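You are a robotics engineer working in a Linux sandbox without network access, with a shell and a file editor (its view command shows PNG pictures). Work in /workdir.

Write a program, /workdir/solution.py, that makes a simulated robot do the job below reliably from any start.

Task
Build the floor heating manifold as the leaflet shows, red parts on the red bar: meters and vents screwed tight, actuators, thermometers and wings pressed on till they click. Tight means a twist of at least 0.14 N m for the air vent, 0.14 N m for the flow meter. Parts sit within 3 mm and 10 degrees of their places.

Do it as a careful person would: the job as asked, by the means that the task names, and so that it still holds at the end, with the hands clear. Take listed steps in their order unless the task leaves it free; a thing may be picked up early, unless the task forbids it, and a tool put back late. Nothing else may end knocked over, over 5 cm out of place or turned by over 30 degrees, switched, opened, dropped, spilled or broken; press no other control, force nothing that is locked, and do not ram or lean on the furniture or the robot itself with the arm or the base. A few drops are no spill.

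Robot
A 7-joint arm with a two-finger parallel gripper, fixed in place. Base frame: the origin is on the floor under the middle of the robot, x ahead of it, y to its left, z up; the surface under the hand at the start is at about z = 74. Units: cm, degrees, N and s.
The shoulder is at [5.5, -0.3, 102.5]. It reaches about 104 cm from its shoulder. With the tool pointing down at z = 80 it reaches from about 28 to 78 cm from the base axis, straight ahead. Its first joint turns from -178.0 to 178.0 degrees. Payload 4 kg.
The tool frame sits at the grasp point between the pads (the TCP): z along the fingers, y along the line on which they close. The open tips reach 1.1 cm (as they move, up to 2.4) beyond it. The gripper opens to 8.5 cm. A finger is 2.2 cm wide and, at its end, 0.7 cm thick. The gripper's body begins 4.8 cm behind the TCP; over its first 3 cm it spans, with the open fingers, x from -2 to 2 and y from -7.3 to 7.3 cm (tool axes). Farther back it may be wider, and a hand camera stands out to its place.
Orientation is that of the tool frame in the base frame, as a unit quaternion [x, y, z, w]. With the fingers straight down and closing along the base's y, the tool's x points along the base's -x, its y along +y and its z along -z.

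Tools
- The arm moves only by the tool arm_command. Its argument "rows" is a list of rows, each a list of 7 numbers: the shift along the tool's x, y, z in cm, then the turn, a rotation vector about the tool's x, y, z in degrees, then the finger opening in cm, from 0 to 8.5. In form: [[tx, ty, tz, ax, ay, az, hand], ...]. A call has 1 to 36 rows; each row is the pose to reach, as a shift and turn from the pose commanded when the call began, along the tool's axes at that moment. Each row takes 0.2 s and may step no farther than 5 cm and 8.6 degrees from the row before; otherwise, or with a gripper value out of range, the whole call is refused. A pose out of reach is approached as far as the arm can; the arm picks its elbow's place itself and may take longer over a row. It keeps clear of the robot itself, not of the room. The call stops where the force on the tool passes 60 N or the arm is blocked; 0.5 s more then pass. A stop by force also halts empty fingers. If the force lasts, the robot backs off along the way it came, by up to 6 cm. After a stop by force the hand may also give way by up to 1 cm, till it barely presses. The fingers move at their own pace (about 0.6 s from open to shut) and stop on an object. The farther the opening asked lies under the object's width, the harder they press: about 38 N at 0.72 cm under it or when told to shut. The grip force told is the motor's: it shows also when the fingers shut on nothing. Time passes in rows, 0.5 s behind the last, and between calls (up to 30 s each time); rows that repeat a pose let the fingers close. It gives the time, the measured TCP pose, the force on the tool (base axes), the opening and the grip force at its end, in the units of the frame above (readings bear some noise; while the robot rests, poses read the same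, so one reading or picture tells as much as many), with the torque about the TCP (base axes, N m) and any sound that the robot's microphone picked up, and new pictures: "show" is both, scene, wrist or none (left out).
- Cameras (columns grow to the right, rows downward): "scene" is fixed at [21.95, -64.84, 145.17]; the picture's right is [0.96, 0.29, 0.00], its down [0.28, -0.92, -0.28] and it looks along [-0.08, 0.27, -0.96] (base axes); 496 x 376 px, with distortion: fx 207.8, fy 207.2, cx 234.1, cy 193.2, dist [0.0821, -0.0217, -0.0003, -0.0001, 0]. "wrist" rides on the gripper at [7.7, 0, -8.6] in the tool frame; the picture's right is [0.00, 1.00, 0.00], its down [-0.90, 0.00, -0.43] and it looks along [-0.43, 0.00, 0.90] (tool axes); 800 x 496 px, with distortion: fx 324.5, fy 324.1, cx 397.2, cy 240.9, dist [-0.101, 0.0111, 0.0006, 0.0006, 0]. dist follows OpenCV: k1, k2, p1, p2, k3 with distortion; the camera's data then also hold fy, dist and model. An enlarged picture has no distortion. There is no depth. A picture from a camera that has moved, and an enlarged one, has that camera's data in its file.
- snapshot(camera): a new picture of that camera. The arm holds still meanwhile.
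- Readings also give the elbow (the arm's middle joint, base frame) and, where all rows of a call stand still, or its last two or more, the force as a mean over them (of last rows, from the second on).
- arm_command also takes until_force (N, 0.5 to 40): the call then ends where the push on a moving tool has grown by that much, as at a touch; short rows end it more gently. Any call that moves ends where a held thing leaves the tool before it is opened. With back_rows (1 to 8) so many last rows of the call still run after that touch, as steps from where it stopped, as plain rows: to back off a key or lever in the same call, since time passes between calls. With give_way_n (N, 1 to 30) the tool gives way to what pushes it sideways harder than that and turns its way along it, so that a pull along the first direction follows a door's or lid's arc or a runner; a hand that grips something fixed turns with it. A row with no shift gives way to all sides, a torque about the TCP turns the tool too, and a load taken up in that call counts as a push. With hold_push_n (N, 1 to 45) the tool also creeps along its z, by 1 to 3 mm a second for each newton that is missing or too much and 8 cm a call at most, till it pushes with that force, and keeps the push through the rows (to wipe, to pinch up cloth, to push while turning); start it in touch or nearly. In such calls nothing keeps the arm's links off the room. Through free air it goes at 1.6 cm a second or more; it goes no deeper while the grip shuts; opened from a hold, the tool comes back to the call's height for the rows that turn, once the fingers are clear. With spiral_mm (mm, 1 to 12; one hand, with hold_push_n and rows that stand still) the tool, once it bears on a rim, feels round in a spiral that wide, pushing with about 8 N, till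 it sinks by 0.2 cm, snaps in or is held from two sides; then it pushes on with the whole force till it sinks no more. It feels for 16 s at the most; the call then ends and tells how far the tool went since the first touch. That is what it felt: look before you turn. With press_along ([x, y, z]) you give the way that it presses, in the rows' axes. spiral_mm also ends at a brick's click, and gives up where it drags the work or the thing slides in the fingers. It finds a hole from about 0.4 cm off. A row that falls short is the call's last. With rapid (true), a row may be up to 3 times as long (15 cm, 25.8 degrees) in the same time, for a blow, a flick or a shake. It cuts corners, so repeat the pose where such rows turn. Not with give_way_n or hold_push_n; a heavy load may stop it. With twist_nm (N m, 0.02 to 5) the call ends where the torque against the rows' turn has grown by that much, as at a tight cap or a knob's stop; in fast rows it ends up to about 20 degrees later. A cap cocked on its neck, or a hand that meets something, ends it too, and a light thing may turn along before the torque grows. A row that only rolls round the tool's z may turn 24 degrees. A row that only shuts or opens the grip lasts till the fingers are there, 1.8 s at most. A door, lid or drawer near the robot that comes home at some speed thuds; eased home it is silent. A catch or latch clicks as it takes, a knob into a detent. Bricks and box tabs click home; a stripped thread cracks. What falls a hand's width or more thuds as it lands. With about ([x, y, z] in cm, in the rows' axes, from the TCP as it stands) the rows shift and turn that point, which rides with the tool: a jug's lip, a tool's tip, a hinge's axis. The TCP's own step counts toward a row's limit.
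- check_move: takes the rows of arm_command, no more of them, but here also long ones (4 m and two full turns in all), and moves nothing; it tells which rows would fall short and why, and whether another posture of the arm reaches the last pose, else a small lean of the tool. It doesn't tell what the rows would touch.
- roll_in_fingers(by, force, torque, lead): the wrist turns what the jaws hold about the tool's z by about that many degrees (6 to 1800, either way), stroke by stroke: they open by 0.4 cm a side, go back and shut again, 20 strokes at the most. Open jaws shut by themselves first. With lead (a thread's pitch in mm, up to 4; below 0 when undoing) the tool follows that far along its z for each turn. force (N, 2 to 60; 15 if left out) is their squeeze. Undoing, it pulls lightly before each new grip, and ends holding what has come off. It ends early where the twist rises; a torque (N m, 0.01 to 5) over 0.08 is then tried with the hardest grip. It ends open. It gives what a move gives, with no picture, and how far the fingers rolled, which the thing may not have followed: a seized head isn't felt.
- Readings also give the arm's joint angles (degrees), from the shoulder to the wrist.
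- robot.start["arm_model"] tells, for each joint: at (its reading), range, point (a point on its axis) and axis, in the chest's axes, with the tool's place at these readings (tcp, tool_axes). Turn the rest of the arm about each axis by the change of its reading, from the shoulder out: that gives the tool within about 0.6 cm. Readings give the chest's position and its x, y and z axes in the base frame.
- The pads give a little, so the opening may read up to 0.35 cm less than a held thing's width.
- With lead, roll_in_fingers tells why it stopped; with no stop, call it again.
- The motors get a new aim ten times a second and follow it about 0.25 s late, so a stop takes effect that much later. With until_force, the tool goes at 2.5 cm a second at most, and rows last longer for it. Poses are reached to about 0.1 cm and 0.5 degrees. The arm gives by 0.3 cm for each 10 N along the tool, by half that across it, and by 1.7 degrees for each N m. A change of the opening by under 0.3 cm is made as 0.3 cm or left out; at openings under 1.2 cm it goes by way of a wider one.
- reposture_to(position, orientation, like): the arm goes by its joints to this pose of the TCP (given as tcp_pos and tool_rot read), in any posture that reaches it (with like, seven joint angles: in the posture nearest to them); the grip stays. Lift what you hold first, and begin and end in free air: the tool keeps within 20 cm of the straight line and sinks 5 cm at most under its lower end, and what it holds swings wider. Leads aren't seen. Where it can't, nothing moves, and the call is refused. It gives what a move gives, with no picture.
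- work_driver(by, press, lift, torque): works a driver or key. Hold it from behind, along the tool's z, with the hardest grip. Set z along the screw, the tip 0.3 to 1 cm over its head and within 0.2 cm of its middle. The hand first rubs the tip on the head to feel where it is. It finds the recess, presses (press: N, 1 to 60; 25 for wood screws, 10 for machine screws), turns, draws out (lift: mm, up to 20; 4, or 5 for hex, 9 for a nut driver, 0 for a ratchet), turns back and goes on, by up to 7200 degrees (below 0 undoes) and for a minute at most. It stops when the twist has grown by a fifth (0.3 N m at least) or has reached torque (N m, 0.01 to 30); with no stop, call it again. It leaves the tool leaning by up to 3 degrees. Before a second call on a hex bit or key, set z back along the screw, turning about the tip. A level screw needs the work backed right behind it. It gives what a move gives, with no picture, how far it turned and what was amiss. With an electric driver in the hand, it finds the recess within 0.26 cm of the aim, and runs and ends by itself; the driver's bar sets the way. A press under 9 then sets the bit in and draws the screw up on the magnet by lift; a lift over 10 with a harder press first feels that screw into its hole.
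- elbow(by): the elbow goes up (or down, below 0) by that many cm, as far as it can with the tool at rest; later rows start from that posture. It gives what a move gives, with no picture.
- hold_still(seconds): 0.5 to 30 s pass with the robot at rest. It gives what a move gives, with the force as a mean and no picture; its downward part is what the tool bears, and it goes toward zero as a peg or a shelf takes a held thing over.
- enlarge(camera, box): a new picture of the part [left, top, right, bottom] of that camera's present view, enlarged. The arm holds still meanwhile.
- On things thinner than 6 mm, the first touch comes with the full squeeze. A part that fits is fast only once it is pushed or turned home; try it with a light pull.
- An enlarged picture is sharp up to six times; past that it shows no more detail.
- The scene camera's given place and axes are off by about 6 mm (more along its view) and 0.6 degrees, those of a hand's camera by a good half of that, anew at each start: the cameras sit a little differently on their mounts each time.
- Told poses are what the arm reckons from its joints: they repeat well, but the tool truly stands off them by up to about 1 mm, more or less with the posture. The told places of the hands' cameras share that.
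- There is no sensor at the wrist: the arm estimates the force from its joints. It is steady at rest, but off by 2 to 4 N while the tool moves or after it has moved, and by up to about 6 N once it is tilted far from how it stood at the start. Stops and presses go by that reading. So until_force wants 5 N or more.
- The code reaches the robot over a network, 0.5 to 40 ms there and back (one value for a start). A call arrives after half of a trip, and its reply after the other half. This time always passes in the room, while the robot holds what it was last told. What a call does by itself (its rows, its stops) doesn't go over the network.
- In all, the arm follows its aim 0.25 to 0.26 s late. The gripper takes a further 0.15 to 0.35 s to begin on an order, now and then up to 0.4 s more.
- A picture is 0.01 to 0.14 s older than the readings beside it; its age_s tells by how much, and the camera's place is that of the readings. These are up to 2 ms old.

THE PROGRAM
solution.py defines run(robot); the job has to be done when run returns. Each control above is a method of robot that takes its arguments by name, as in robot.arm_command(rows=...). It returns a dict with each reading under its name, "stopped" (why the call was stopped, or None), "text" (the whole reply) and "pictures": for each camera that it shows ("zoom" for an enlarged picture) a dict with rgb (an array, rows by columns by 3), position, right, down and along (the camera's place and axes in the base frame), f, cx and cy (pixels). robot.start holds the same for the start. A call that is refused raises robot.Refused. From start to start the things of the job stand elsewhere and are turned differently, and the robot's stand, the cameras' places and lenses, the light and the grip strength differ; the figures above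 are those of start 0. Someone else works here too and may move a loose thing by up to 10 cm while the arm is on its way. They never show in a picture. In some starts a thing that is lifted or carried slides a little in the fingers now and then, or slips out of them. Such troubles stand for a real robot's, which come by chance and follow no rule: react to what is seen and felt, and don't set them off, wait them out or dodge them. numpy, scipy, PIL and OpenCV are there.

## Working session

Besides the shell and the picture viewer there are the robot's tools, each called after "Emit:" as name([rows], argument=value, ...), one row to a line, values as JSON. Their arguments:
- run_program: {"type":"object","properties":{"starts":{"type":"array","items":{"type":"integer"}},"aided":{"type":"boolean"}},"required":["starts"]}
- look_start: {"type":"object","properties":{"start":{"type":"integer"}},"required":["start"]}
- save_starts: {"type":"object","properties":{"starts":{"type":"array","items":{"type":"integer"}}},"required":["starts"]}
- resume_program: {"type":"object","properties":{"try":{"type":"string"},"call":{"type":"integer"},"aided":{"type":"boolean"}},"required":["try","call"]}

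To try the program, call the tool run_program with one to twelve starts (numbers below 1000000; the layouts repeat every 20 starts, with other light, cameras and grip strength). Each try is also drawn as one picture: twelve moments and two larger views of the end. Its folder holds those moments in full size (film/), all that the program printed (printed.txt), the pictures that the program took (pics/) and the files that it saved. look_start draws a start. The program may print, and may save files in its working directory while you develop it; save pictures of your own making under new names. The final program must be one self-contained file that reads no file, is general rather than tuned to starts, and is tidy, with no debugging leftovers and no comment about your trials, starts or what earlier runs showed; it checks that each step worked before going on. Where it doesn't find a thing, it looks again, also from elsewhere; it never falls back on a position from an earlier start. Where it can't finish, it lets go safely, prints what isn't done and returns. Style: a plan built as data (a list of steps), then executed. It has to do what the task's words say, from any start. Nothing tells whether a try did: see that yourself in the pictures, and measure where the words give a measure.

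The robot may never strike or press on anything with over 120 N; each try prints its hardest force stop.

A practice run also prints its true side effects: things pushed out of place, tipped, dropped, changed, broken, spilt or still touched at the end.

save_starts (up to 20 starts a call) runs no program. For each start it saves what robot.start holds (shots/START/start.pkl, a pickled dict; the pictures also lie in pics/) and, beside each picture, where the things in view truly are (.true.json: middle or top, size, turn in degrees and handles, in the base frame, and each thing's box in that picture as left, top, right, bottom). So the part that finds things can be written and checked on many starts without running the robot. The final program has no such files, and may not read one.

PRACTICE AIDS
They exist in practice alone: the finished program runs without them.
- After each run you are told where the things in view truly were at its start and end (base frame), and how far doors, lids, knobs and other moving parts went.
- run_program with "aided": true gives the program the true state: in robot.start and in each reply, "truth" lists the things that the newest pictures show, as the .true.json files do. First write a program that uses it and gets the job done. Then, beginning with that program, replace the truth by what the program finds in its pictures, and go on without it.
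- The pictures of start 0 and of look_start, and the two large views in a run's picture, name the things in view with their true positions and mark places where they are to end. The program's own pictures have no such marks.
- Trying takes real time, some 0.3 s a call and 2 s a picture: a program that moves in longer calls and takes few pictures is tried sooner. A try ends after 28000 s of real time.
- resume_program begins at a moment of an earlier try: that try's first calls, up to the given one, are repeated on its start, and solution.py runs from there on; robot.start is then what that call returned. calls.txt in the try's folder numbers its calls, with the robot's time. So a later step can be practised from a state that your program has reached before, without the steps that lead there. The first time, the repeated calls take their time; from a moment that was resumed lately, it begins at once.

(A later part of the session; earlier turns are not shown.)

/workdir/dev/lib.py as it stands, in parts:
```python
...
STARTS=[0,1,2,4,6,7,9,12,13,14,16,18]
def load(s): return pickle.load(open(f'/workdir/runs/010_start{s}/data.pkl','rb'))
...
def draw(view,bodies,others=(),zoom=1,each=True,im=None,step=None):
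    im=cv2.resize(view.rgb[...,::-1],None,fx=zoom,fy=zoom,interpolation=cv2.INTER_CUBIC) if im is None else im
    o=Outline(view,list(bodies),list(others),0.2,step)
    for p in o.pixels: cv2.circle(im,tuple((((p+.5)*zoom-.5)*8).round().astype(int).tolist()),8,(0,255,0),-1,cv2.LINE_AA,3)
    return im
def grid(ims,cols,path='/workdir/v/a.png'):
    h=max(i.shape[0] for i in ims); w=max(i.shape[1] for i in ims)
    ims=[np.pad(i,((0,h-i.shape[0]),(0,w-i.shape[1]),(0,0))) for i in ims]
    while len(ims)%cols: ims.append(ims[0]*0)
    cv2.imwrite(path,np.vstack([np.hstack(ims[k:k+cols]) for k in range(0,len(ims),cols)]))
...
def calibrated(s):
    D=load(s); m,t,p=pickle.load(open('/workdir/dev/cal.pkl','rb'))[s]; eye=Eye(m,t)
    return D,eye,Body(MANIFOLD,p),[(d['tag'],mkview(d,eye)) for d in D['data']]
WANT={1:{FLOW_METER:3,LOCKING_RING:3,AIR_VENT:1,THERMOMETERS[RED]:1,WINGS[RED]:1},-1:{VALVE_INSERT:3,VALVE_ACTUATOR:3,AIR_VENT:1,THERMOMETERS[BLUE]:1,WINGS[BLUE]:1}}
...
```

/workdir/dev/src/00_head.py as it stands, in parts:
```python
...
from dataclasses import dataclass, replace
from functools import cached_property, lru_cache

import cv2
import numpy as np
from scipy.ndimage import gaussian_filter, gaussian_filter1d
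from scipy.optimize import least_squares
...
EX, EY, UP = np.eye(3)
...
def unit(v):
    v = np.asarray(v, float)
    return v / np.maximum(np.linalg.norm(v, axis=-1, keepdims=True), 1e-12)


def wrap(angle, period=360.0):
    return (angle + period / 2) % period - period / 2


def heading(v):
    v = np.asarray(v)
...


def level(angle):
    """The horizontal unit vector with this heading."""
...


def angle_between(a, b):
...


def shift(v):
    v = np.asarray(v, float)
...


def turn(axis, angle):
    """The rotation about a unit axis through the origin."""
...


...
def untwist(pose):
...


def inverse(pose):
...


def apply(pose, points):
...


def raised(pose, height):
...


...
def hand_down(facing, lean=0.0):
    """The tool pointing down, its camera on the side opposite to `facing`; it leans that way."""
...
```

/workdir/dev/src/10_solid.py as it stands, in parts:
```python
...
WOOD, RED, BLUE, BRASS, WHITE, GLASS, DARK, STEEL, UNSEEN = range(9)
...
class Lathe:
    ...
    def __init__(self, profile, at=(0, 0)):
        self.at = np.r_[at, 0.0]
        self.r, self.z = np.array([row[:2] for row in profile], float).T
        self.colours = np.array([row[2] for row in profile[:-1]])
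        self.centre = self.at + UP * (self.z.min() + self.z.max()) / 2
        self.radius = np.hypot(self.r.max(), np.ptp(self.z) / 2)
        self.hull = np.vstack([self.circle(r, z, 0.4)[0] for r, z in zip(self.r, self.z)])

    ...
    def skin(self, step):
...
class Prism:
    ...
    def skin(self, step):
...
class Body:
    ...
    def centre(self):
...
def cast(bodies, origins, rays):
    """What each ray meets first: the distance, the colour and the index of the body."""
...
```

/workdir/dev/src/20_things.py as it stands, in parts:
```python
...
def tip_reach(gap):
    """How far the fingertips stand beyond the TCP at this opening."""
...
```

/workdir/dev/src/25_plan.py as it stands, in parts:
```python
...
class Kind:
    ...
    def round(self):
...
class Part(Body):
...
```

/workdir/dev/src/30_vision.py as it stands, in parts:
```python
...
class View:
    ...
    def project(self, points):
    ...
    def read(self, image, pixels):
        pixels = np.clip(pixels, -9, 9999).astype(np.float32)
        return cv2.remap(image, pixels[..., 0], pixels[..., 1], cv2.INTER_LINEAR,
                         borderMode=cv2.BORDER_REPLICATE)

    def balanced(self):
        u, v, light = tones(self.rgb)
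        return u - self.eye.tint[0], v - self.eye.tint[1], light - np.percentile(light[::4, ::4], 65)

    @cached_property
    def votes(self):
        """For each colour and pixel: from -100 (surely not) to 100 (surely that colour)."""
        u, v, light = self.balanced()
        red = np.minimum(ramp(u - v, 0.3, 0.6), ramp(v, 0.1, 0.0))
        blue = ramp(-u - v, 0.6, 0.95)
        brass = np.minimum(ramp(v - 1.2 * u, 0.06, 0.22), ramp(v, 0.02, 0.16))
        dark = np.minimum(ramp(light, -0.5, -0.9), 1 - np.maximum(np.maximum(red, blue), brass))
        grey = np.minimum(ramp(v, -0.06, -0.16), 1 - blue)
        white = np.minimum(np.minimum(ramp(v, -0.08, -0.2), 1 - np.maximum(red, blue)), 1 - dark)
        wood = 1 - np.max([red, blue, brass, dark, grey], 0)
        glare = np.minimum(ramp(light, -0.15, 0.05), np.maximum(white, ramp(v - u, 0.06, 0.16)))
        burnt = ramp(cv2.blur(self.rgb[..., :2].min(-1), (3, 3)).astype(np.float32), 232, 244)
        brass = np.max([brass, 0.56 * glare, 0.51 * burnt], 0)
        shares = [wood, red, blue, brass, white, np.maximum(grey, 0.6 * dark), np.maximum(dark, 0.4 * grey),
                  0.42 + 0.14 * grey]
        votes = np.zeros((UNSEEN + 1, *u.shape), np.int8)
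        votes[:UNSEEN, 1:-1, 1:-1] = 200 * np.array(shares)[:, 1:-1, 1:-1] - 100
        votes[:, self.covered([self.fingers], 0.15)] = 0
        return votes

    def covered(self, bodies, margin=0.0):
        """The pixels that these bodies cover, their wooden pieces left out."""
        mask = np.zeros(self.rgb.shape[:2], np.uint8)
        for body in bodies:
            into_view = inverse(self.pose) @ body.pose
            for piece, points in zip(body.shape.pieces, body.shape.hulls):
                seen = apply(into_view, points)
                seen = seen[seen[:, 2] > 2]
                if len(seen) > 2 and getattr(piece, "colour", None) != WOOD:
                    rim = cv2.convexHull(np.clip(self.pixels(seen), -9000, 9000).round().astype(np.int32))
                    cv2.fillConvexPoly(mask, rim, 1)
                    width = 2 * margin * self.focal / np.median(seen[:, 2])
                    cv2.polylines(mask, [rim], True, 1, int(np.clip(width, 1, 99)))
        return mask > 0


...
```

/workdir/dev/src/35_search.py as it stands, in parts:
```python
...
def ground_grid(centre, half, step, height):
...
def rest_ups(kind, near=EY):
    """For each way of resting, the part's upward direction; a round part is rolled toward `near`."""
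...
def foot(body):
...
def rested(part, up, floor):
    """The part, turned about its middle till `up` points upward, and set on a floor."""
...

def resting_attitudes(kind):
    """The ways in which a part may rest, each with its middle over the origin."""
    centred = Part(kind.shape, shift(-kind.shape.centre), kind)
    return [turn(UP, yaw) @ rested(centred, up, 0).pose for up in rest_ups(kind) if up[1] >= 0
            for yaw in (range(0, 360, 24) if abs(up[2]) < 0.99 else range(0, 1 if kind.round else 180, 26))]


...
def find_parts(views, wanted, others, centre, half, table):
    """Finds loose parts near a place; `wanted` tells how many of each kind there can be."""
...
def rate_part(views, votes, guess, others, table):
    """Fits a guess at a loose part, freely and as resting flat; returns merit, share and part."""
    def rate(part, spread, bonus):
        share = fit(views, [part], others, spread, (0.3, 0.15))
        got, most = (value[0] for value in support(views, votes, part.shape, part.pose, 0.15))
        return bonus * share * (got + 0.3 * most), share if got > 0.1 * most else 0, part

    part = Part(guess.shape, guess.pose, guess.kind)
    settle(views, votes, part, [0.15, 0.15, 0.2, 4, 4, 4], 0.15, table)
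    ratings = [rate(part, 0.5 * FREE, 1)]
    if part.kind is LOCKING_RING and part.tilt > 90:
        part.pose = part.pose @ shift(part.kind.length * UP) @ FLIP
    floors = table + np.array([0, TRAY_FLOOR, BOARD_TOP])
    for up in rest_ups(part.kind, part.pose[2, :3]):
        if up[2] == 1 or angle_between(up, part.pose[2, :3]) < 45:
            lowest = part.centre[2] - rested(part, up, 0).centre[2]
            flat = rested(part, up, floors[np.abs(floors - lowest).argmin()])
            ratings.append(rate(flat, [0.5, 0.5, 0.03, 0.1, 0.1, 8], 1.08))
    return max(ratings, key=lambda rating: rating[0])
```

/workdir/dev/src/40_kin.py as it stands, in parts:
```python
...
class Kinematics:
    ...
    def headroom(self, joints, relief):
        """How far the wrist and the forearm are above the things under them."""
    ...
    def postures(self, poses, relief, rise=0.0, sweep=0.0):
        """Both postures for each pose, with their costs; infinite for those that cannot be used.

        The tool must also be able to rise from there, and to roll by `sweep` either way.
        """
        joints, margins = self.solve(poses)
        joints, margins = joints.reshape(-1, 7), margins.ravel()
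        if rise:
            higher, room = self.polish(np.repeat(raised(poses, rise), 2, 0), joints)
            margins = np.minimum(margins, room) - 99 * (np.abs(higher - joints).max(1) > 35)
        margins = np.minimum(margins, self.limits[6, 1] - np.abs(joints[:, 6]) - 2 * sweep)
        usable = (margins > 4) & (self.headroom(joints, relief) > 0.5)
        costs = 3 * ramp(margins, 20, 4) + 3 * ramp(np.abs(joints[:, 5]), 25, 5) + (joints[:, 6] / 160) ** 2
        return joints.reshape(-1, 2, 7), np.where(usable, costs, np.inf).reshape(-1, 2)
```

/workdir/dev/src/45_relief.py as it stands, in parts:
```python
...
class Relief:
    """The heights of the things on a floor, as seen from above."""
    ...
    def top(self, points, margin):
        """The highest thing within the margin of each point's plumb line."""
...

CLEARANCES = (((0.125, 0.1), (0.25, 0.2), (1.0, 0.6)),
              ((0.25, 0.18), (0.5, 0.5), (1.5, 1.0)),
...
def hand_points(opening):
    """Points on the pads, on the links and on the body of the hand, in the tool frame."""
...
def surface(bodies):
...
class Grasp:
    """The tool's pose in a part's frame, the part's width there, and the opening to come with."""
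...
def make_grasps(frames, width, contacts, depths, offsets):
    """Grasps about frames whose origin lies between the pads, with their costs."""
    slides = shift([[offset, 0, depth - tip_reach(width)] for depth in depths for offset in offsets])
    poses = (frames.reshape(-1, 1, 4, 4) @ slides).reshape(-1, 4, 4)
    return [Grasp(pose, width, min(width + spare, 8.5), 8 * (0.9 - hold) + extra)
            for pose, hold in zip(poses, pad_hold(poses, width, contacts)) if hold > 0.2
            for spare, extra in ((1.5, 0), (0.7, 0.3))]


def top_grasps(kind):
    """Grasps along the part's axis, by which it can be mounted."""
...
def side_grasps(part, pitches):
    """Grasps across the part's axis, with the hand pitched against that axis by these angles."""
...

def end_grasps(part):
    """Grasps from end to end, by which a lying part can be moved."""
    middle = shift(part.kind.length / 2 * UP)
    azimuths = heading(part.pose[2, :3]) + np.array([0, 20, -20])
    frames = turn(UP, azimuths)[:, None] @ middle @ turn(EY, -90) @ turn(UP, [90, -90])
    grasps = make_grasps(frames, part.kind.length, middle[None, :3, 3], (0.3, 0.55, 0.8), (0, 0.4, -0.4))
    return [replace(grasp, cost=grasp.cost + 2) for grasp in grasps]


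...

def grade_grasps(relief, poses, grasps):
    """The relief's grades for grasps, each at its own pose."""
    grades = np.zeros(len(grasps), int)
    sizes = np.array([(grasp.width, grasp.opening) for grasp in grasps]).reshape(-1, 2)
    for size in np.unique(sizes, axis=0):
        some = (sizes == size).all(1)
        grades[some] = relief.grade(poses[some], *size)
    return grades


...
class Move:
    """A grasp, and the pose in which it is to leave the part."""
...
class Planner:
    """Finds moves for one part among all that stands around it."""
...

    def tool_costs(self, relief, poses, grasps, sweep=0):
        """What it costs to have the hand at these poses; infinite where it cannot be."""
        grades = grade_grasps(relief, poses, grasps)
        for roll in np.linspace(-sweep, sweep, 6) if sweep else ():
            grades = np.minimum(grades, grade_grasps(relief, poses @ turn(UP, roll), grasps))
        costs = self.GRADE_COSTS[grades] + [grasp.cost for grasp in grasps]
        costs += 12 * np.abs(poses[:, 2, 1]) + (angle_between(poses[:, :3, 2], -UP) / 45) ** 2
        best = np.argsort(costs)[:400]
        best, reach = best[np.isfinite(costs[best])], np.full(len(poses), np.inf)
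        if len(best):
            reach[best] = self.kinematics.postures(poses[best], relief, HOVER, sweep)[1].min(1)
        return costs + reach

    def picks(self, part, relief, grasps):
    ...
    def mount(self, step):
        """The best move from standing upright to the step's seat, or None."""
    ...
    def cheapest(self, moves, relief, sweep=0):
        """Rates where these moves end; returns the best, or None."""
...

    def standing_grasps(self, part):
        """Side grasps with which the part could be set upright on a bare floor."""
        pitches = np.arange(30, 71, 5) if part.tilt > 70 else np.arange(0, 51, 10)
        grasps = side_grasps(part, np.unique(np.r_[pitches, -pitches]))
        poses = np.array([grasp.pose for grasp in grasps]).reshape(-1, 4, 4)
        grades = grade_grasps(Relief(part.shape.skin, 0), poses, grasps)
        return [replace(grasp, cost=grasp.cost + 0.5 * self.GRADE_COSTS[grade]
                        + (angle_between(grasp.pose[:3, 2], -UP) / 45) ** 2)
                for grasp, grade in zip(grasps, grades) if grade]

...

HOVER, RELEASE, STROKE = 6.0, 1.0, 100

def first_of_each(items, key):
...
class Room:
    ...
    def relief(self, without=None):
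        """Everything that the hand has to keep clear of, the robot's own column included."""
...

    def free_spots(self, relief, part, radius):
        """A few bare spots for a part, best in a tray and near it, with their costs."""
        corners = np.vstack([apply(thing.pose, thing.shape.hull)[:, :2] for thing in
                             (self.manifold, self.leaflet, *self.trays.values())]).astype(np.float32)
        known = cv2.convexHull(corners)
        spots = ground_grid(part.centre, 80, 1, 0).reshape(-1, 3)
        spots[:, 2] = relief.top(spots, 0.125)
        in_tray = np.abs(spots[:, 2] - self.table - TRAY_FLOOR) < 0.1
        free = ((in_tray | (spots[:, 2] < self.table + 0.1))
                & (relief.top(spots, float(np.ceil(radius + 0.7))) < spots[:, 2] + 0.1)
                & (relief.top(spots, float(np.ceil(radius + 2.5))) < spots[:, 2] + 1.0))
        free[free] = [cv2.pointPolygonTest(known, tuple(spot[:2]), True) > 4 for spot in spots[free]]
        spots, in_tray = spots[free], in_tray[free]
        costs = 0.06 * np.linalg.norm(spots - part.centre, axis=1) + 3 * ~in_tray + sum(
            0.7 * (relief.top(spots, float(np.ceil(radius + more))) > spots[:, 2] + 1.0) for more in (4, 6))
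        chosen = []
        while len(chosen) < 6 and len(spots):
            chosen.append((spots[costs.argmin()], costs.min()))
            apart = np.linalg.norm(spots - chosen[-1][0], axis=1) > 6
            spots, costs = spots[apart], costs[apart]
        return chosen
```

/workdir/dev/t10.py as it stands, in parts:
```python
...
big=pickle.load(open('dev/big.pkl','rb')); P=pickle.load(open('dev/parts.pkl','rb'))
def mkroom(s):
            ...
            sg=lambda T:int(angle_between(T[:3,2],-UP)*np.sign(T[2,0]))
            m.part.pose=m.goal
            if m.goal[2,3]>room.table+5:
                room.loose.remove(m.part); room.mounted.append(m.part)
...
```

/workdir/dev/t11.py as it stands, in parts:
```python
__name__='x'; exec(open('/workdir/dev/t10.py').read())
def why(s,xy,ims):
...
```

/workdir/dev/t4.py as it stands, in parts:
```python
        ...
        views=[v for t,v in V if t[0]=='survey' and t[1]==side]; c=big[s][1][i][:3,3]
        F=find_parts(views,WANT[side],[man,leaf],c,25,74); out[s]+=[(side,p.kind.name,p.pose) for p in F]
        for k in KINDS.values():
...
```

View /workdir/v/a.png

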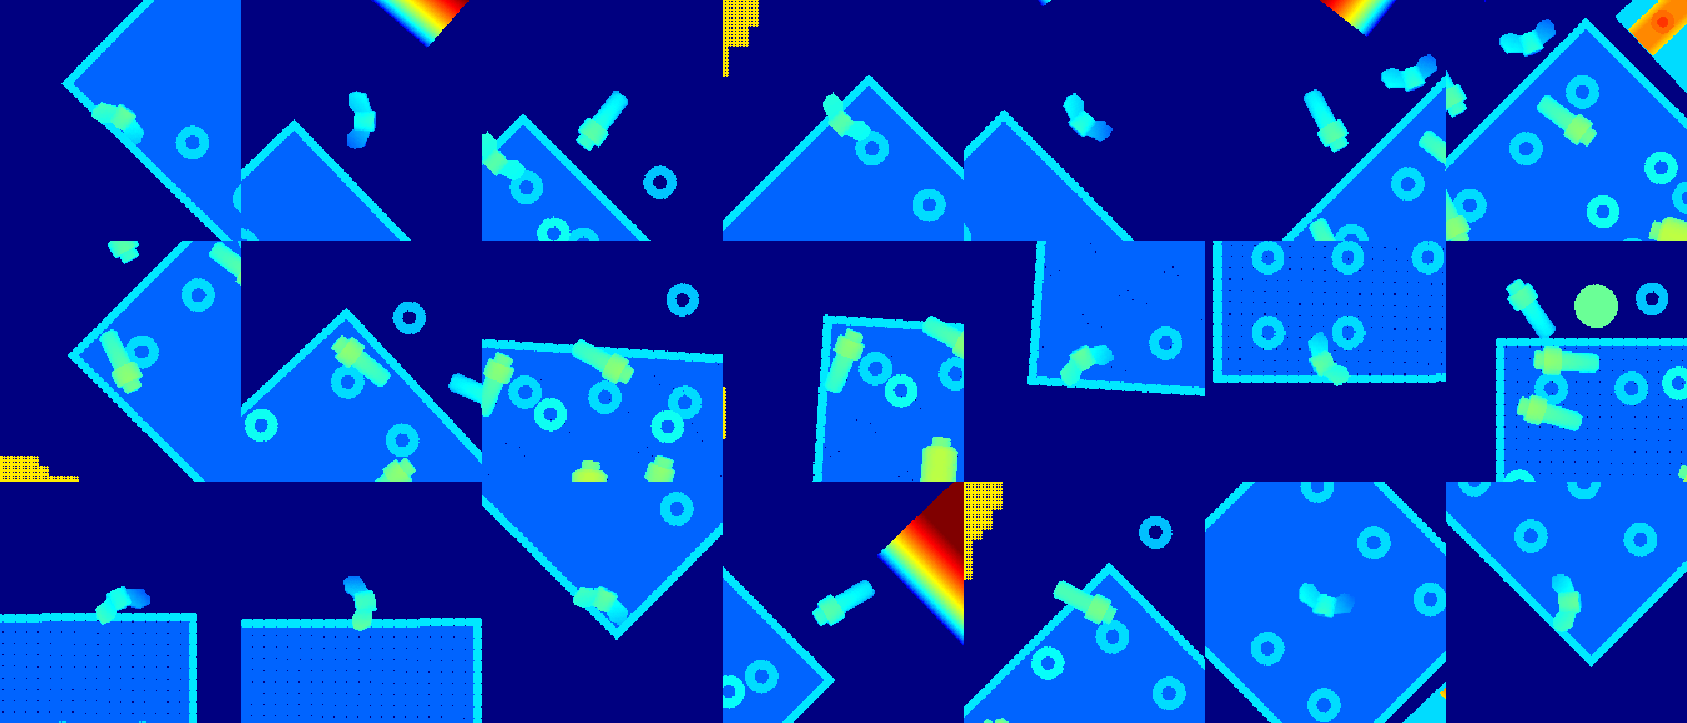

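```bash
cd /workdir; python - <<'E'
s=open('/workdir/dev/src/45_relief.py').read()
i=s.index('def end_grasps'); j=s.index('def grade_grasps')
s=s[:i]+'''def pinches(part):
    """Grasps from above on any two facing sides of a part, however it lies."""
    cell, grasps = 0.15, []
    points, outward = apply(part.pose, part.shape.skin) - part.centre, heading(part.centre)
    for lean, yaw in product((0, 12, 24), range(0, 180, 12)):
        frame = hand_down(outward + 180, -lean) @ turn(UP, yaw)
        x, y, z = (points @ frame[:3, :3]).T
        corner = np.array([x.min() - 0.6, z.min() - 0.6])
        cells = ((np.c_[x, z] - corner) / cell).astype(int)
        sides = np.full((2, *cells.max(0) + 5), -9.0)
        for side, sign in zip(sides, (1, -1)):
            np.maximum.at(side, tuple(cells.T), sign * y)
        faces = maximum_filter(np.maximum.accumulate(sides, 2), (1, 15, 1))
        facing = np.maximum.accumulate(maximum_filter(sides[0], 5) + sides[1], 1)
        facing, width = maximum_filter(facing, (11, 1)), faces.sum(0)
        slack = [np.clip(width - np.roll(facing, by, 1), 0, 0.4) for by in (2, 4)]
        firm = (slack[0] < 0.1) & (width > 0.4) & (width < 7.4)
        for i, k in np.argwhere(firm & (np.cumsum(firm, 1) <= 5)):
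            if i % 3 == 0:
                across, depth = corner + cell * np.array([i + 0.5, k + 1])
                middle, size = (faces[0, i, k] - faces[1, i, k]) / 2, round(width[i, k] * 5) / 5
                pose = (inverse(part.pose) @ shift(part.centre) @ frame
                        @ shift([across, middle, depth - tip_reach(size)]))
                cost = 20 * slack[0][i, k] + 6 * slack[1][i, k] + 0.6 * abs(across)
                grasps += [Grasp(pose @ half, size, min(size + spare, 8.5), cost + extra)
                           for half in turn(UP, [0, 180]) for spare, extra in SPARES]
    return grasps


def stance(kind, near, tilt):
    """A part's pose over the origin at this tilt, rolled so that `near` is on top."""
    up = np.sin(np.radians(tilt)) * level(heading(near)) + np.cos(np.radians(tilt)) * UP
    return rested(Part(kind.shape, shift(-kind.shape.centre), kind), up, 0).pose


'''+s[j:]
s=s.replace("for spare, extra in ((1.5, 0), (0.7, 0.3))]","for spare, extra in SPARES]")
s=s.replace("CLEARANCES = (((0.125, 0.1),","SPARES = ((1.6, 0.0), (0.8, 0.3))\nCLEARANCES = (((0.125, 0.04),")
i=s.index('    def standing_grasps'); j=s.index('HOVER, RELEASE')
s=s[:i]+'''    def turning_grasps(self, part, tilt):
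        """Side grasps with which the part could be brought to this tilt on a bare floor."""
        change = part.tilt - tilt
        pitches = tilt + (np.arange(30, 71, 5) if change > 70 else np.arange(0, 51, 10))
        grasps = side_grasps(part, np.unique(np.r_[pitches, -pitches]))
        bare, rated = Relief(part.shape.skin if not tilt else np.zeros((1, 3)), 0), []
        poses = np.array([(stance(part.kind, -grasp.pose[:3, 2], tilt) if tilt else np.eye(4)) @ grasp.pose
                          for grasp in grasps]).reshape(-1, 4, 4)
        costs = 0.5 * self.GRADE_COSTS[grade_grasps(bare, poses, grasps)] + self.lean_costs(poses)
        return [replace(grasp, cost=grasp.cost + cost) for grasp, cost in zip(grasps, costs) if cost < np.inf]

    def set_downs(self, grasp, attitude, radius):
        return [Move(self.part, grasp, shift(spot) @ turn(UP, yaw) @ attitude, cost)
                for spot, cost in self.room.free_spots(self.without, self.part, radius)
                for yaw in range(0, 360, 20)]

    def turn_up(self):
        """The best move that sets the part upright (on its side, if upside down), or None."""
        kind, tilt = self.part.kind, 90 if self.part.tilt > 135 else 0
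        picks = self.picks(self.part, self.around, self.turning_grasps(self.part, tilt))
        radius = kind.shape.radius if tilt else kind.shape.hull[:, 0].max()
        return self.cheapest([move for grasp in first_of_each(picks, lambda g: round(g.pose[2, 0], 2))[:4]
                              for move in self.set_downs(grasp, stance(kind, -grasp.pose[:3, 2], tilt), radius)],
                             self.without)

    def lay_aside(self):
        """The best move that lays the part, as it lies, where it can be turned up from, or None."""
        part, kind = self.part, self.part.kind
        up = min(rest_ups(kind, part.pose[2, :3]), key=lambda up: angle_between(up, part.pose[2, :3]))
        lying = rested(Part(kind.shape, shift(-part.centre) @ part.pose, kind), up, 0)
        as_it_is = raised(shift(-part.centre) @ part.pose, part.centre[2] - foot(part))
        later = top_grasps(kind) if lying.tilt < 1 else self.turning_grasps(lying, 90 * (lying.tilt > 135))
        poses = lying.pose @ np.array([grasp.pose for grasp in later]).reshape(-1, 4, 4)
        costs = (self.GRADE_COSTS[grade_grasps(Relief(surface([lying]), 0), poses, later)]
                 + [grasp.cost for grasp in later] + self.lean_costs(poses))
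        later = first_of_each([later[i] for i in np.argsort(costs) if costs[i] < np.inf],
                              lambda grasp: round(grasp.pose[2, 0], 2))[:3]
        picks = self.picks(part, self.around, pinches(part))
        for grasp in first_of_each(picks, lambda grasp: grasp.width)[:3] if later else ():
            moves = self.set_downs(grasp, as_it_is, kind.shape.radius)
            landed = np.array([move.goal for move in moves]).reshape(-1, 4, 4) @ inverse(as_it_is) @ lying.pose
            then = np.min([self.tool_costs(self.without, landed @ next_grasp.pose, [next_grasp] * len(moves))
                           for next_grasp in later], 0)
            moves = [replace(move, cost=move.cost + cost) for move, cost in zip(moves, then)]
            if move := self.cheapest(moves, self.without):
                return move
        return None

    def next_move(self, step):
        """The move that brings the part nearest to its seat, or None."""
        if self.part.tilt < 8 and (move := self.mount(step)):
            return move
        turning = self.turn_up()
        aside = None if turning and turning.cost < 10 else self.lay_aside()
        moves = [replace(move, cost=move.cost + extra) for move, extra in ((turning, 20), (aside, 23)) if move]
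        return min(moves, key=lambda move: move.cost, default=None)


'''+s[j:]
s=s.replace("""        costs += 12 * np.abs(poses[:, 2, 1]) + (angle_between(poses[:, :3, 2], -UP) / 45) ** 2
""","""        costs += self.lean_costs(poses)
""")
s=s.replace("""    def tool_costs(""","""    @staticmethod
    def lean_costs(poses):
        return 10 * np.abs(poses[:, 2, 1]) + (angle_between(poses[:, :3, 2], -UP) / 45) ** 2

    def tool_costs(""")
s=s.replace("""        best = np.argsort(costs)[:400]
        best, reach = best[np.isfinite(costs[best])], np.full(len(poses), np.inf)
        if len(best):
            reach[best] = self.kinematics.postures(poses[best], relief, HOVER, sweep)[1].min(1)
        return costs + reach
""","""        order, reach = np.argsort(costs)[:np.isfinite(costs).sum()], np.full(len(poses), np.inf)
        for batch in (order[start:start + 200] for start in range(0, len(order), 200)):
            reach[batch] = self.kinematics.postures(poses[batch], relief, HOVER, sweep)[1].min(1)
            if np.isfinite(reach).sum() > 100:
                break
        return costs + reach
""")
s=s.replace("""        spots[:, 2] = relief.top(spots, 0.125)
""","""        spots = spots[np.abs(np.linalg.norm(spots, axis=1) - 54) < 15]
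        spots[:, 2] = relief.top(spots, 0.125)
""")
s=s.replace("bare, rated = Relief(","bare = Relief(").replace("np.zeros((1, 3)), 0), []","np.zeros((1, 3)), 0)")
open('/workdir/dev/src/45_relief.py','w').write(s)
s=open('/workdir/dev/src/00_head.py').read()
s=s.replace("from scipy.ndimage import gaussian_filter, gaussian_filter1d","from scipy.ndimage import gaussian_filter, gaussian_filter1d, maximum_filter").replace("lru_cache\n","lru_cache\nfrom itertools import product\n")
open('/workdir/dev/src/00_head.py','w').write(s)
s=open('/workdir/dev/t10.py').read()
s=s.replace("m.part.pose=m.goal","m.part.pose=m.goal\n            if m.part.tilt>5: q=m.part; q.pose=rested(q,min(rest_ups(q.kind,q.pose[2,:3]),key=lambda up: angle_between(up,q.pose[2,:3])),foot(q)).pose").replace("(40 if","(23 if")
open('/workdir/dev/t10.py','w').write(s)
E
(timeout 560 python dev/t10.py 0 2 4 6 7 9 > v/o1.txt 2>&1 &  timeout 560 python dev/t10.py 1 12 13 14 16 18 > v/o2.txt 2>&1; wait); cat v/o1.txt v/o2.txt; python -c "
import pickle;print({s:round(v[2][2,3],2) for s,v in pickle.load(open('dev/cal.pkl','rb')).items()})"
```

```text
0 33s mete S8(-37,59) mete S10(-37,59) mete M9 mete S9(51,-45) mete M8 vent R5(0,0) vent S4(50,-40) vent R6(11,11) vent S4(50,-40) actu S2(9,9) actu S6(60,-29) actu R11(23,23) actu S4(49,-40) ther S1(-34,9) wing R8(0,0) wing S7(60,-40) wing R10(11,11) wing S7(60,-40)
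2 34s mete S7(-42,54) mete S6(-42,54) mete M6 mete R14(11,11) mete S8(52,-45) inse S2(10,9) inse S3(9,9) vent S4(54,-35) vent R4(0,0) vent S4(54,-35) actu S2(19,19) actu R8(0,0) actu S4(55,-35) actu S5(-45,44) wing S9(-46,54) wing R9(23,23) wing S7(60,-40)
4 32s mete S5(-41,54) mete S9(-32,64) mete R6(23,23) mete S5(-42,54) ring S3(10,9) vent R4(0,0) vent S4(49,-40) actu S7(44,-45) actu R9(11,11) actu S4(50,-40) actu R7(11,11) actu S5(49,-40) ther S2(44,0) wing R8(0,0) wing S7(60,-39) wing R10(11,11) wing S10(-45,54)
6 31s mete R7(0,0) mete S6(-41,54) mete R8(23,23) mete S7(56,-39) mete S3(0,0) mete S3(0,0) vent R4(0,0) vent S4(49,-40) vent R7(0,0) vent S4(50,-40) wing R9(11,11) wing S7(60,-40) wing R7(0,0) wing S7(61,-40)
7 32s mete S10(52,-45) mete R12(0,0) mete S9(-42,54) mete R9(11,11) mete S7(-41,54) inse S3(-8,-19) actu S6(45,-45) actu R4(0,0) actu S4(49,-40) actu R6(11,11) actu S4(55,-35) wing R8(0,0) wing S7(60,-39)
9 32s mete S8(-41,54) !!NONE flow meter [(array([65.5, 20.7, 75.7]), 97), (array([63.2, 31.7, 75.7]), 97)] !!NONE flow meter [(array([65.5, 20.7, 75.7]), 97), (array([63.2, 31.7, 75.7]), 97)] inse S3(20,19) vent S4(-40,49) vent R7(0,0) vent S4(55,-35) actu R9(11,11) actu S4(50,-40) actu R11(23,23) actu S4(50,-40) wing R7(0,0) wing S7(61,-39) wing R13(0,0) wing S7(61,-40)
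1 20s mete S8(49,-30) mete S10(-47,49) mete R11(0,0) mete S9(57,-40) ring S3(9,9) vent S5(-35,54) vent S7(-35,54) wing R6(0,0) wing S7(60,-40) wing S13(-41,59)
12 30s mete R8(0,0) mete S7(51,-45) mete R7(11,11) mete S8(-36,59) mete R9(11,11) mete S7(-47,49) vent S5(-35,54) vent S6(-24,64) actu S2(10,9) actu S6(-35,54) actu S5(50,-40) ther S1(10,9) wing R8(0,0) wing S7(60,-39) wing R14(23,23) wing S9(56,-45)
13 25s mete S7(-41,54) mete S7(-40,54) mete R9(11,11) mete S7(-42,54) vent S7(46,-40) vent S10(-25,64) actu S5(45,-45) actu R6(0,0) actu S5(50,-40) ther S1(-34,9) wing S9(56,-45) wing R8(0,0) wing S7(60,-39)
14 32s mete S7(-29,49) mete R5(0,0) mete S9(-37,59) mete S4(0,0) mete S3(0,0) ring M5 ring S3(9,9) inse S4(54,-35) vent R4(0,0) vent S5(-34,54) vent R5(0,0) vent S4(45,-45) actu S7(40,-50) actu S6(-35,54) wing R9(0,0) wing S7(60,-39) wing R7(0,0) wing S7(61,-40)
16 36s mete S9(-42,54) mete R7(0,0) mete S6(56,-40) mete M8 mete R7(0,0) mete S6(57,-40) mete M5 inse S3(20,19) vent S5(50,-39) vent R7(11,11) vent S4(55,-35) actu S9(55,-35) actu R8(0,0) actu S4(50,-40) actu R13(23,23) actu S4(55,-35) wing S10(-46,54) wing S4(9,9)
18 37s mete R11(0,0) mete S10(-47,49) mete R12(11,11) mete S11(-41,54) mete S5(0,0) mete S3(0,0) ring S5(30,29) inse S2(9,9) vent S4(49,-40) vent S6(50,-40) actu S6(10,9) actu S7(-34,54) actu S7(49,-39) wing R8(0,0) wing S7(60,-40) wing R7(0,0) wing S7(60,-39)
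{0: np.float64(73.92), 1: np.float64(73.94), 2: np.float64(73.97), 4: np.float64(73.96), 6: np.float64(74.02), 7: np.float64(73.99), 9: np.float64(74.02), 12: np.float64(74.16), 13: np.float64(74.06), 14: np.float64(74.01), 16: np.float64(73.98), 18: np.float64(74.03)}
```

```bash
cd /workdir; sed -i 's/np.abs(joints\[:, 6\]) - 2 \* sweep/np.abs(joints[:, 6]) - sweep/' dev/src/40_kin.py; cat > dev/t11.py <<'E'
__name__='x'; exec(open('/workdir/dev/t10.py').read())
def why(s,xy,ims):
    kin,room=mkroom(s); p=min(room.loose,key=lambda p:np.linalg.norm(p.centre[:2]-xy)); 
    pl=Planner(kin,room,p); G=pinches(p); poses=p.pose@np.array([g.pose for g in G]); 
    H=np.array([[pl.around.headroom(T[None],q,m[0])[0]-m[1] for q,m in zip(hand_points(g.opening),CLEARANCES[0])] for g,T in zip(G,poses)])
    print(len(G),'picks',len(pl.picks(p,pl.around,G)),'table',room.table,[t.pose[2,3] for t in room.trays.values()],p.pose[2,3])
    for i in np.argsort(-H.min(1))[:4]: print(H[i],G[i].width,G[i].opening,'%.1f'%G[i].cost,apply(poses[i],[0,0,tip_reach(G[i].width)]),poses[i][:3,2])
    D,eye,man,V=calibrated(s)
    for t,v in V:
        if t[0]=='survey' and t[1]==1:
            x,y=v.project(p.centre).astype(int); x=np.clip(x,100,699); y=np.clip(y,100,390)
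            ims.append(draw(v,[p],[],zoom=2,step=.4)[2*y-200:2*y+200,2*x-200:2*x+200])
ims=[]
for s,*xy in [(9,65.5,20.7),(9,63.2,31.7)]: why(s,np.array(xy),ims)
grid(ims,3)
E
python dev/t11.py
```

```text
4672 picks 198 table 74.0155045327058 [np.float64(74.0155045327058), np.float64(74.0155045327058)] 76.1021590392703
[1.38 4.22 4.4 ] 6.2 7.800000000000001 3.0 [66.36 20.23 75.55] [-0. -0. -1.]
[1.38 4.22 4.4 ] 6.2 7.800000000000001 3.0 [66.36 20.23 75.55] [-0. -0. -1.]
[1.23 4.07 4.25] 6.2 7.800000000000001 1.9 [66.36 20.23 75.4 ] [-0. -0. -1.]
[1.23 4.07 4.25] 6.2 7.800000000000001 1.9 [66.36 20.23 75.4 ] [-0. -0. -1.]
4332 picks 194 table 74.0155045327058 [np.float64(74.0155045327058), np.float64(74.0155045327058)] 76.08820487696674
[1.04 4.78 5.05] 6.0 7.6 3.7 [63.47 32.4  76.14] [-0. -0. -1.]
[1.04 4.78 5.05] 6.0 7.6 4.0 [63.11 31.1  76.14] [-0. -0. -1.]
[1.04 4.78 5.05] 6.0 7.6 3.5 [63.35 31.97 76.14] [-0. -0. -1.]
[1.04 4.78 5.05] 6.0 7.6 3.5 [63.35 31.97 76.14] [-0. -0. -1.]
```

View /workdir/v/a.png

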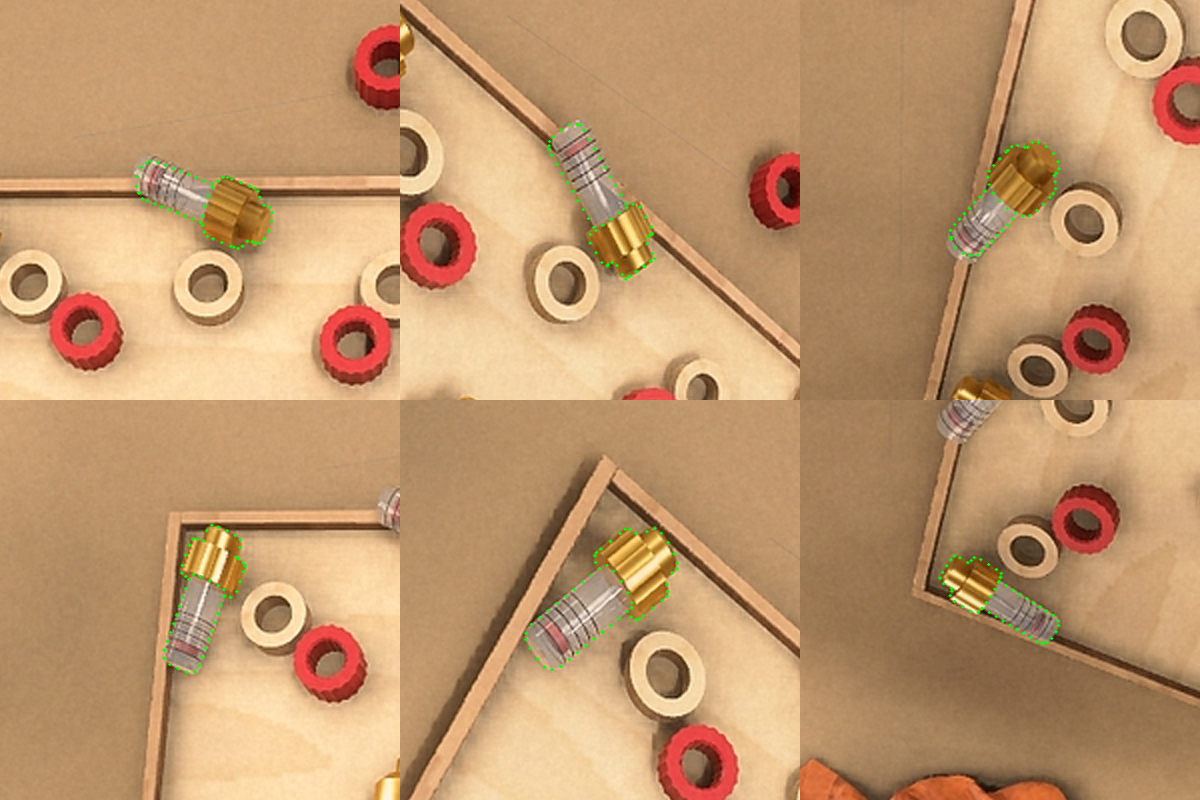

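```bash
cd /workdir; python - <<'E'
s=open('/workdir/dev/src/45_relief.py').read()
old=s[s.index("        faces = maximum_filter(np.maximum.accumulate(sides, 2)"):s.index("        slack = [np.clip")]
new='''        swept = np.maximum.accumulate(sides, 2)
        faces = maximum_filter(swept, (1, 15, 1))
        facing = np.maximum.accumulate(maximum_filter(sides[0], 5) + sides[1], 1)
        facing = np.minimum(maximum_filter(facing, (11, 1)), maximum_filter(swept, (1, 11, 1)).sum(0))
        width = faces.sum(0)
'''
s=s.replace(old,new)
open('/workdir/dev/src/45_relief.py','w').write(s)
E
cat > dev/t11.py <<'E'
__name__='x'; exec(open('/workdir/dev/t10.py').read())
for s,*xy in [(9,65.5,20.7),(9,63.2,31.7)]:
    kin,room=mkroom(s); p=min(room.loose,key=lambda p:np.linalg.norm(p.centre[:2]-xy)); pl=Planner(kin,room,p)
    K=pl.picks(p,pl.around,pinches(p)); print([(g.width,round(g.cost,1)) for g in first_of_each(K,lambda g:g.width)], room.free_spots(pl.without,p,p.shape.radius), pl.lay_aside() is not None)
E
python dev/t11.py
```

```text
[(6.2, np.float64(1.8)), (1.6, np.float64(2.8)), (3.0, np.float64(3.7)), (2.8, np.float64(3.9)), (2.6, np.float64(4.4)), (2.4, np.float64(4.5)), (1.8, np.float64(5.3))] [] False
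[(3.0, np.float64(3.2)), (2.4, np.float64(3.4)), (2.8, np.float64(3.8)), (1.4, np.float64(5.4)), (1.8, np.float64(5.6)), (2.6, np.float64(7.2)), (1.6, np.float64(7.5)), (2.2, np.float64(7.7)), (6.2, np.float64(9.5))] [] False
```

```bash
cd /workdir; python - <<'E'
def sub(f,a,b,n=1):
    p='/workdir/dev/'+f; s=open(p).read(); assert a in s,(f,a); open(p,'w').write(s.replace(a,b) if n==0 else s.replace(a,b,n))
sub('src/10_solid.py',"        self.centre = self.at + UP * (self.z.min()","        self.colour = self.colours.max()\n        self.centre = self.at + UP * (self.z.min()")
sub('src/30_vision.py','getattr(piece, "colour", None) != WOOD','piece.colour != WOOD')
s=open('/workdir/dev/src/35_search.py').read()
i=s.index("    floors = table + np.array"); j=s.index("            ratings.append(rate(flat")
s=s[:i]+'''    for up in rest_ups(part.kind, part.pose[2, :3]):
        if up[2] == 1 or angle_between(up, part.pose[2, :3]) < 45:
            flat = let_down(rested(part, up, table), others, table)
'''+s[j:]
s=s.replace('''def resting_attitudes''','''def let_down(part, others, table):
    """The part, moved up or down till it lies on the table or on the low things under it."""
    points = apply(part.pose, part.shape.skin[::9])
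    starts = (points + 0.25 * unit((part.centre - points) * [1, 1, 0])) * [1, 1, 0] + (table + 3) * UP
    things = [thing for thing in others if not isinstance(thing, Part)]
    depths = np.minimum(cast(things, starts, np.tile(-UP, (len(starts), 1)))[0], 3)
    return Part(part.shape, raised(part.pose, (table + 3 - depths - points[:, 2]).max()), part.kind)


def resting_attitudes''')
open('/workdir/dev/src/35_search.py','w').write(s)
s=open('/workdir/dev/src/45_relief.py').read()
i=s.index("    def free_spots")
s=s[:i]+'''    def free_spots(self, relief, part):
        """A few bare spots within easy reach, best in a tray and near the part, with their costs."""
        corners = np.vstack([apply(thing.pose, thing.shape.hull)[:, :2] for thing in
                             (self.manifold, self.leaflet, *self.trays.values())]).astype(np.float32)
        known = cv2.convexHull(corners)
        spots = ground_grid((0, 0), 70, 0.7, 0).reshape(-1, 3)
        spots = spots[np.abs(np.linalg.norm(spots, axis=1) - 54) < 15]
        spots[:, 2] = relief.top(spots, 0.125)
        in_tray = np.abs(spots[:, 2] - self.table - TRAY_FLOOR) < 0.1
        free = ((in_tray | (spots[:, 2] < self.table + 0.1)) & (relief.top(spots, 2.0) < spots[:, 2] + 0.1)
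                & (relief.top(spots, 4.0) < spots[:, 2] + 1.0))
        free[free] = [cv2.pointPolygonTest(known, tuple(spot[:2]), True) > 3 for spot in spots[free]]
        spots, in_tray = spots[free], in_tray[free]
        costs = 0.05 * np.linalg.norm(spots - part.centre, axis=1) + 3 * ~in_tray + sum(
            0.6 * (relief.top(spots, margin) > spots[:, 2] + height)
            for margin, height in ((2.5, 0.1), (3.0, 0.1), (4.0, 0.1), (7.0, 1.0)))
        chosen = []
        while len(chosen) < 8 and len(spots):
            chosen.append((spots[costs.argmin()], costs.min()))
            apart = np.linalg.norm(spots - chosen[-1][0], axis=1) > 5
            spots, costs = spots[apart], costs[apart]
        return chosen


'''
i=s.index("    def set_downs"); j=s.index("    def turn_up")
s=s[:i]+'''    @cached_property
    def spots(self):
        return self.room.free_spots(self.without, self.part)

    def set_downs(self, grasp, attitude):
        """Moves that leave the part in this attitude, turned any way, where there is room for it."""
        moves = [Move(self.part, grasp, shift(spot) @ turn(UP, yaw) @ attitude, cost)
                 for spot, cost in self.spots for yaw in range(0, 360, 20)]
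        goals = np.array([move.goal for move in moves]).reshape(-1, 4, 4)
        room = self.without.headroom(goals, self.part.shape.skin[::9], 0.5)
        return [move for move, above in zip(moves, room) if above > -0.1]

'''+s[j:]
s=s.replace("        radius = kind.shape.radius if tilt else kind.shape.hull[:, 0].max()\n","").replace("tilt), radius)]","tilt))]").replace("as_it_is, kind.shape.radius)","as_it_is)")
open('/workdir/dev/src/45_relief.py','w').write(s)
sub('t4.py',"F=find_parts(views,WANT[side],[man,leaf],c,25,74)","F=find_parts(views,WANT[side],[man,leaf]+[Body(TRAY[c_],p_) for c_,p_ in zip((RED,BLUE),big[s][1])],c,25,74)")
E
python dev/t4.py; python dev/t10.py 9 6
```

```text
0 11.2s n 15 med [ 0.02 -0.08  0.01  0.  ] mad [0.04 0.08 0.04 0.  ] 
1 9.2s n 15 med [0.01 0.11 0.01 0.  ] mad [0.05 0.11 0.02 0.  ] 
2 9.7s n 15 med [ 0.01  0.09 -0.01  0.  ] mad [0.03 0.09 0.02 0.  ] 
4 10.2s n 15 med [0.19 0.04 0.01 0.  ] mad [0.19 0.04 0.03 0.  ] 
6 7.8s n 15 med [0.03 0.04 0.02 0.  ] mad [0.03 0.05 0.02 0.  ] 
7 7.7s n 15 med [-0.09 -0.02  0.02  0.  ] mad [0.09 0.03 0.03 0.  ] 
9 9.1s n 15 med [-0.05 -0.08  0.02  0.  ] mad [0.05 0.08 0.02 0.  ] 
12 8.1s n 15 med [-0.2  -0.04  0.02  0.  ] mad [0.2  0.12 0.02 0.  ]  [blue thermometer [-0.24  0.03  0.26] tilt 1/0 sh 0.88] [valve insert [-0.24  0.04  0.26] tilt 2/0 sh 0.80]
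13 7.8s n 15 med [ 0.03 -0.14  0.07  0.01] mad [0.08 0.14 0.08 0.3 ]  [locking ring [ 0.01 -0.21  0.3 ] tilt 6/0 sh 0.76] [locking ring [ 0.2  -0.14  0.07] tilt 5/0 sh 0.81] [blue wing [ 0.03 -0.14  0.36] tilt 85/86 sh 0.86]
14 7.1s n 15 med [-0.04 -0.01  0.    0.  ] mad [0.04 0.04 0.01 0.  ] 
16 8.0s n 15 med [-0.13 -0.08 -0.    0.  ] mad [0.13 0.08 0.03 0.  ] 
18 9.2s n 15 med [ 0.15 -0.09 -0.03  0.  ] mad [0.15 0.09 0.03 0.  ] 
9 37s mete S8(-41,54) mete R6(0,0) mete S8(51,-45) mete R8(0,0) mete S8(-37,59) inse S3(20,19) vent S4(-40,49) vent R6(0,0) vent S6(50,-40) actu R8(11,11) actu S4(50,-40) actu R12(23,23) actu S4(55,-35) wing R11(0,0) wing S7(61,-40) wing R11(0,0) wing S10(55,-45)
6 28s mete R6(0,0) mete S6(56,-40) mete R8(11,11) mete S7(-42,54) mete R11(11,11) mete S6(52,-45) vent R4(0,0) vent S4(49,-40) vent R6(11,11) vent S4(54,-35) wing R9(0,0) wing S7(60,-40) wing R7(0,0) wing S7(61,-40)
```

```bash
cd /workdir; cat dev/t1.py dev/t2.py | cut -c1-260; python - <<'E'
exec(open('/workdir/dev/lib.py').read())
big=pickle.load(open('dev/big.pkl','rb'))
for s in STARTS:
    D,eye,man,V=calibrated(s); a=heading(man.centre)
    print(s,'man r %.0f az %.0f'%(np.hypot(*man.centre[:2]),a),[('%.0f'%np.hypot(*p[:2,3]),'%.0f'%wrap(heading(p[:3,3])-a),'%.0f'%np.linalg.norm(p[:2,3]-man.centre[:2])) for p in big[s][1]],untwist(eye.mount))
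E
```

```text
exec(open('/workdir/dev/tune.py').read())
cal={}
for s in STARTS:
    D=load(s); M=[t for t in D['truth'] if t['name']=='heating manifold'][0]
    for pan in (0,1):
        eye=Eye(np.eye(4),table_tint([d['pic'] for d in D['data'] if d['tag'][0] in('pan','cal')]))
        man=Body(MANIFOLD,shift([*M['centre'][:2],74])@turn(UP,M['yaw'])@shift([2.5,0,0])); p0=man.pose.copy()
        views=[mkview(d,eye) for d in D['data'] if d['tag'][0]=='cal' or (pan and d['tag'][0]=='pan')]
        views=[v for v in views if v.within(v.project(man.centre),40) and not v.covered([v.fingers])[tuple(v.project(man.centre).astype(int)[::-1])]]
        sh=calibrate(views,man,74)
        print(s,len(views),'%.2f'%sh,untwist(inverse(p0)@man.pose@shift([0,0,0]))[[0,1,2,5]],untwist(eye.mount),end=' ' if not pan else '\n')
    cal[s]=(eye.mount,eye.tint,man.pose)
pickle.dump(cal,open('/workdir/dev/cal.pkl','wb'))
exec(open('/workdir/dev/tune.py').read())
ims=[]; out={}
for s in STARTS:
    D,eye,man0,V=calibrated(s); m0=eye.mount; eye.mount=np.eye(4); pan=[v for t,v in V if t[0]=='pan']; t0=time.time()
    man=find_manifold(pan,74); sh=0; t1=time.time(); eye.mount=m0
    leaf=find_leaflet(pan,man0); sl=fit(pan,[leaf],[man0],LEVEL,(1,)); t2=time.time(); rag=find_rag(pan,[man0,leaf],74)
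    print(s,'man %.2f'%sh,untwist(inverse(man0.pose)@man.pose)[[0,1,5]],'leaf %.2f'%sl,leaf.pose[:2,3],'%.0f'%heading(leaf.pose[:,0]),'rag',len(rag),end=' ')
    trays=[]
    for c,side in ((RED,1),(BLUE,-1)):
        tr,q=find_tray(pan,c,[man0,leaf],man0.centre,48,74); t3=time.time()
        tr2,q2=find_tray([v for t,v in V if t[0]=='survey' and t[1]==side],c,[man0,leaf],tr.centre,3,74); trays.append(tr2)
        print('| tray %.2f %.2f'%(q,q2),tr2.pose[:2,3],'%.1f'%heading(tr2.pose[:,0]),untwist(inverse(tr2.pose)@tr.pose)[[0,1,5]],end=' ')
    print('t %.1f %.1f %.1f'%(t1-t0,t2-t1,time.time()-t2)); out[s]=(leaf.pose,[t.pose for t in trays],rag)
    v=max(pan,key=lambda v:v.within(v.project(leaf.shape.hull@leaf.pose[:3,:3].T+leaf.pose[:3,3])).sum()-np.abs(v.project(leaf.centre)[0]-400)/1000); im=draw(v,[leaf],[man0])
    for p in v.project(rag): cv2.circle(im,tuple(p.astype(int).tolist()),1,(255,0,0),-1)
    ims.append(cv2.resize(im[:330],None,fx=.62,fy=.62,interpolation=cv2.INTER_AREA))
grid(ims,3); pickle.dump(out,open('/workdir/dev/big.pkl','wb'))
0 man r 56 az -53 [('56', '34', '32'), ('65', '-31', '33')] [ 0.02 -0.2   0.12  0.03  0.23 -0.34]
1 man r 53 az -6 [('58', '37', '35'), ('61', '-31', '31')] [ 0.21 -0.53  0.09 -0.06  0.18 -0.06]
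2 man r 60 az -50 [('59', '29', '30'), ('68', '-32', '36')] [ 0.01 -0.14 -0.63 -0.04  0.39  0.15]
4 man r 57 az -46 [('63', '30', '31'), ('66', '-31', '34')] [-0.09  0.13 -0.93 -0.27  0.13  0.09]
6 man r 52 az 48 [('61', '31', '32'), ('59', '-34', '33')] [ 0.16  0.09 -1.27 -0.42  0.01  0.19]
7 man r 53 az -46 [('57', '31', '30'), ('61', '-35', '36')] [-0.03  0.07 -0.14  0.02  0.09  0.2 ]
9 man r 56 az -14 [('58', '35', '35'), ('72', '-25', '32')] [ 0.24  0.02  0.4  -0.13  0.14 -0.06]
12 man r 58 az 0 [('63', '28', '29'), ('66', '-33', '36')] [ 0.14 -0.02  0.21  0.37 -0.02 -0.09]
13 man r 51 az -1 [('60', '36', '35'), ('59', '-30', '30')] [-0.   -0.62 -0.89 -0.14 -0.27  0.  ]
14 man r 55 az 42 [('58', '33', '33'), ('62', '-32', '33')] [ 0.34 -0.07 -0.94 -0.41  0.28 -0.5 ]
16 man r 59 az -58 [('59', '32', '33'), ('72', '-26', '32')] [ 0.   -0.2  -0.09 -0.06 -0.47 -0.24]
18 man r 53 az -42 [('65', '29', '32'), ('63', '-32', '34')] [-0.21  0.13 -0.22  0.15  0.07  0.01]
```

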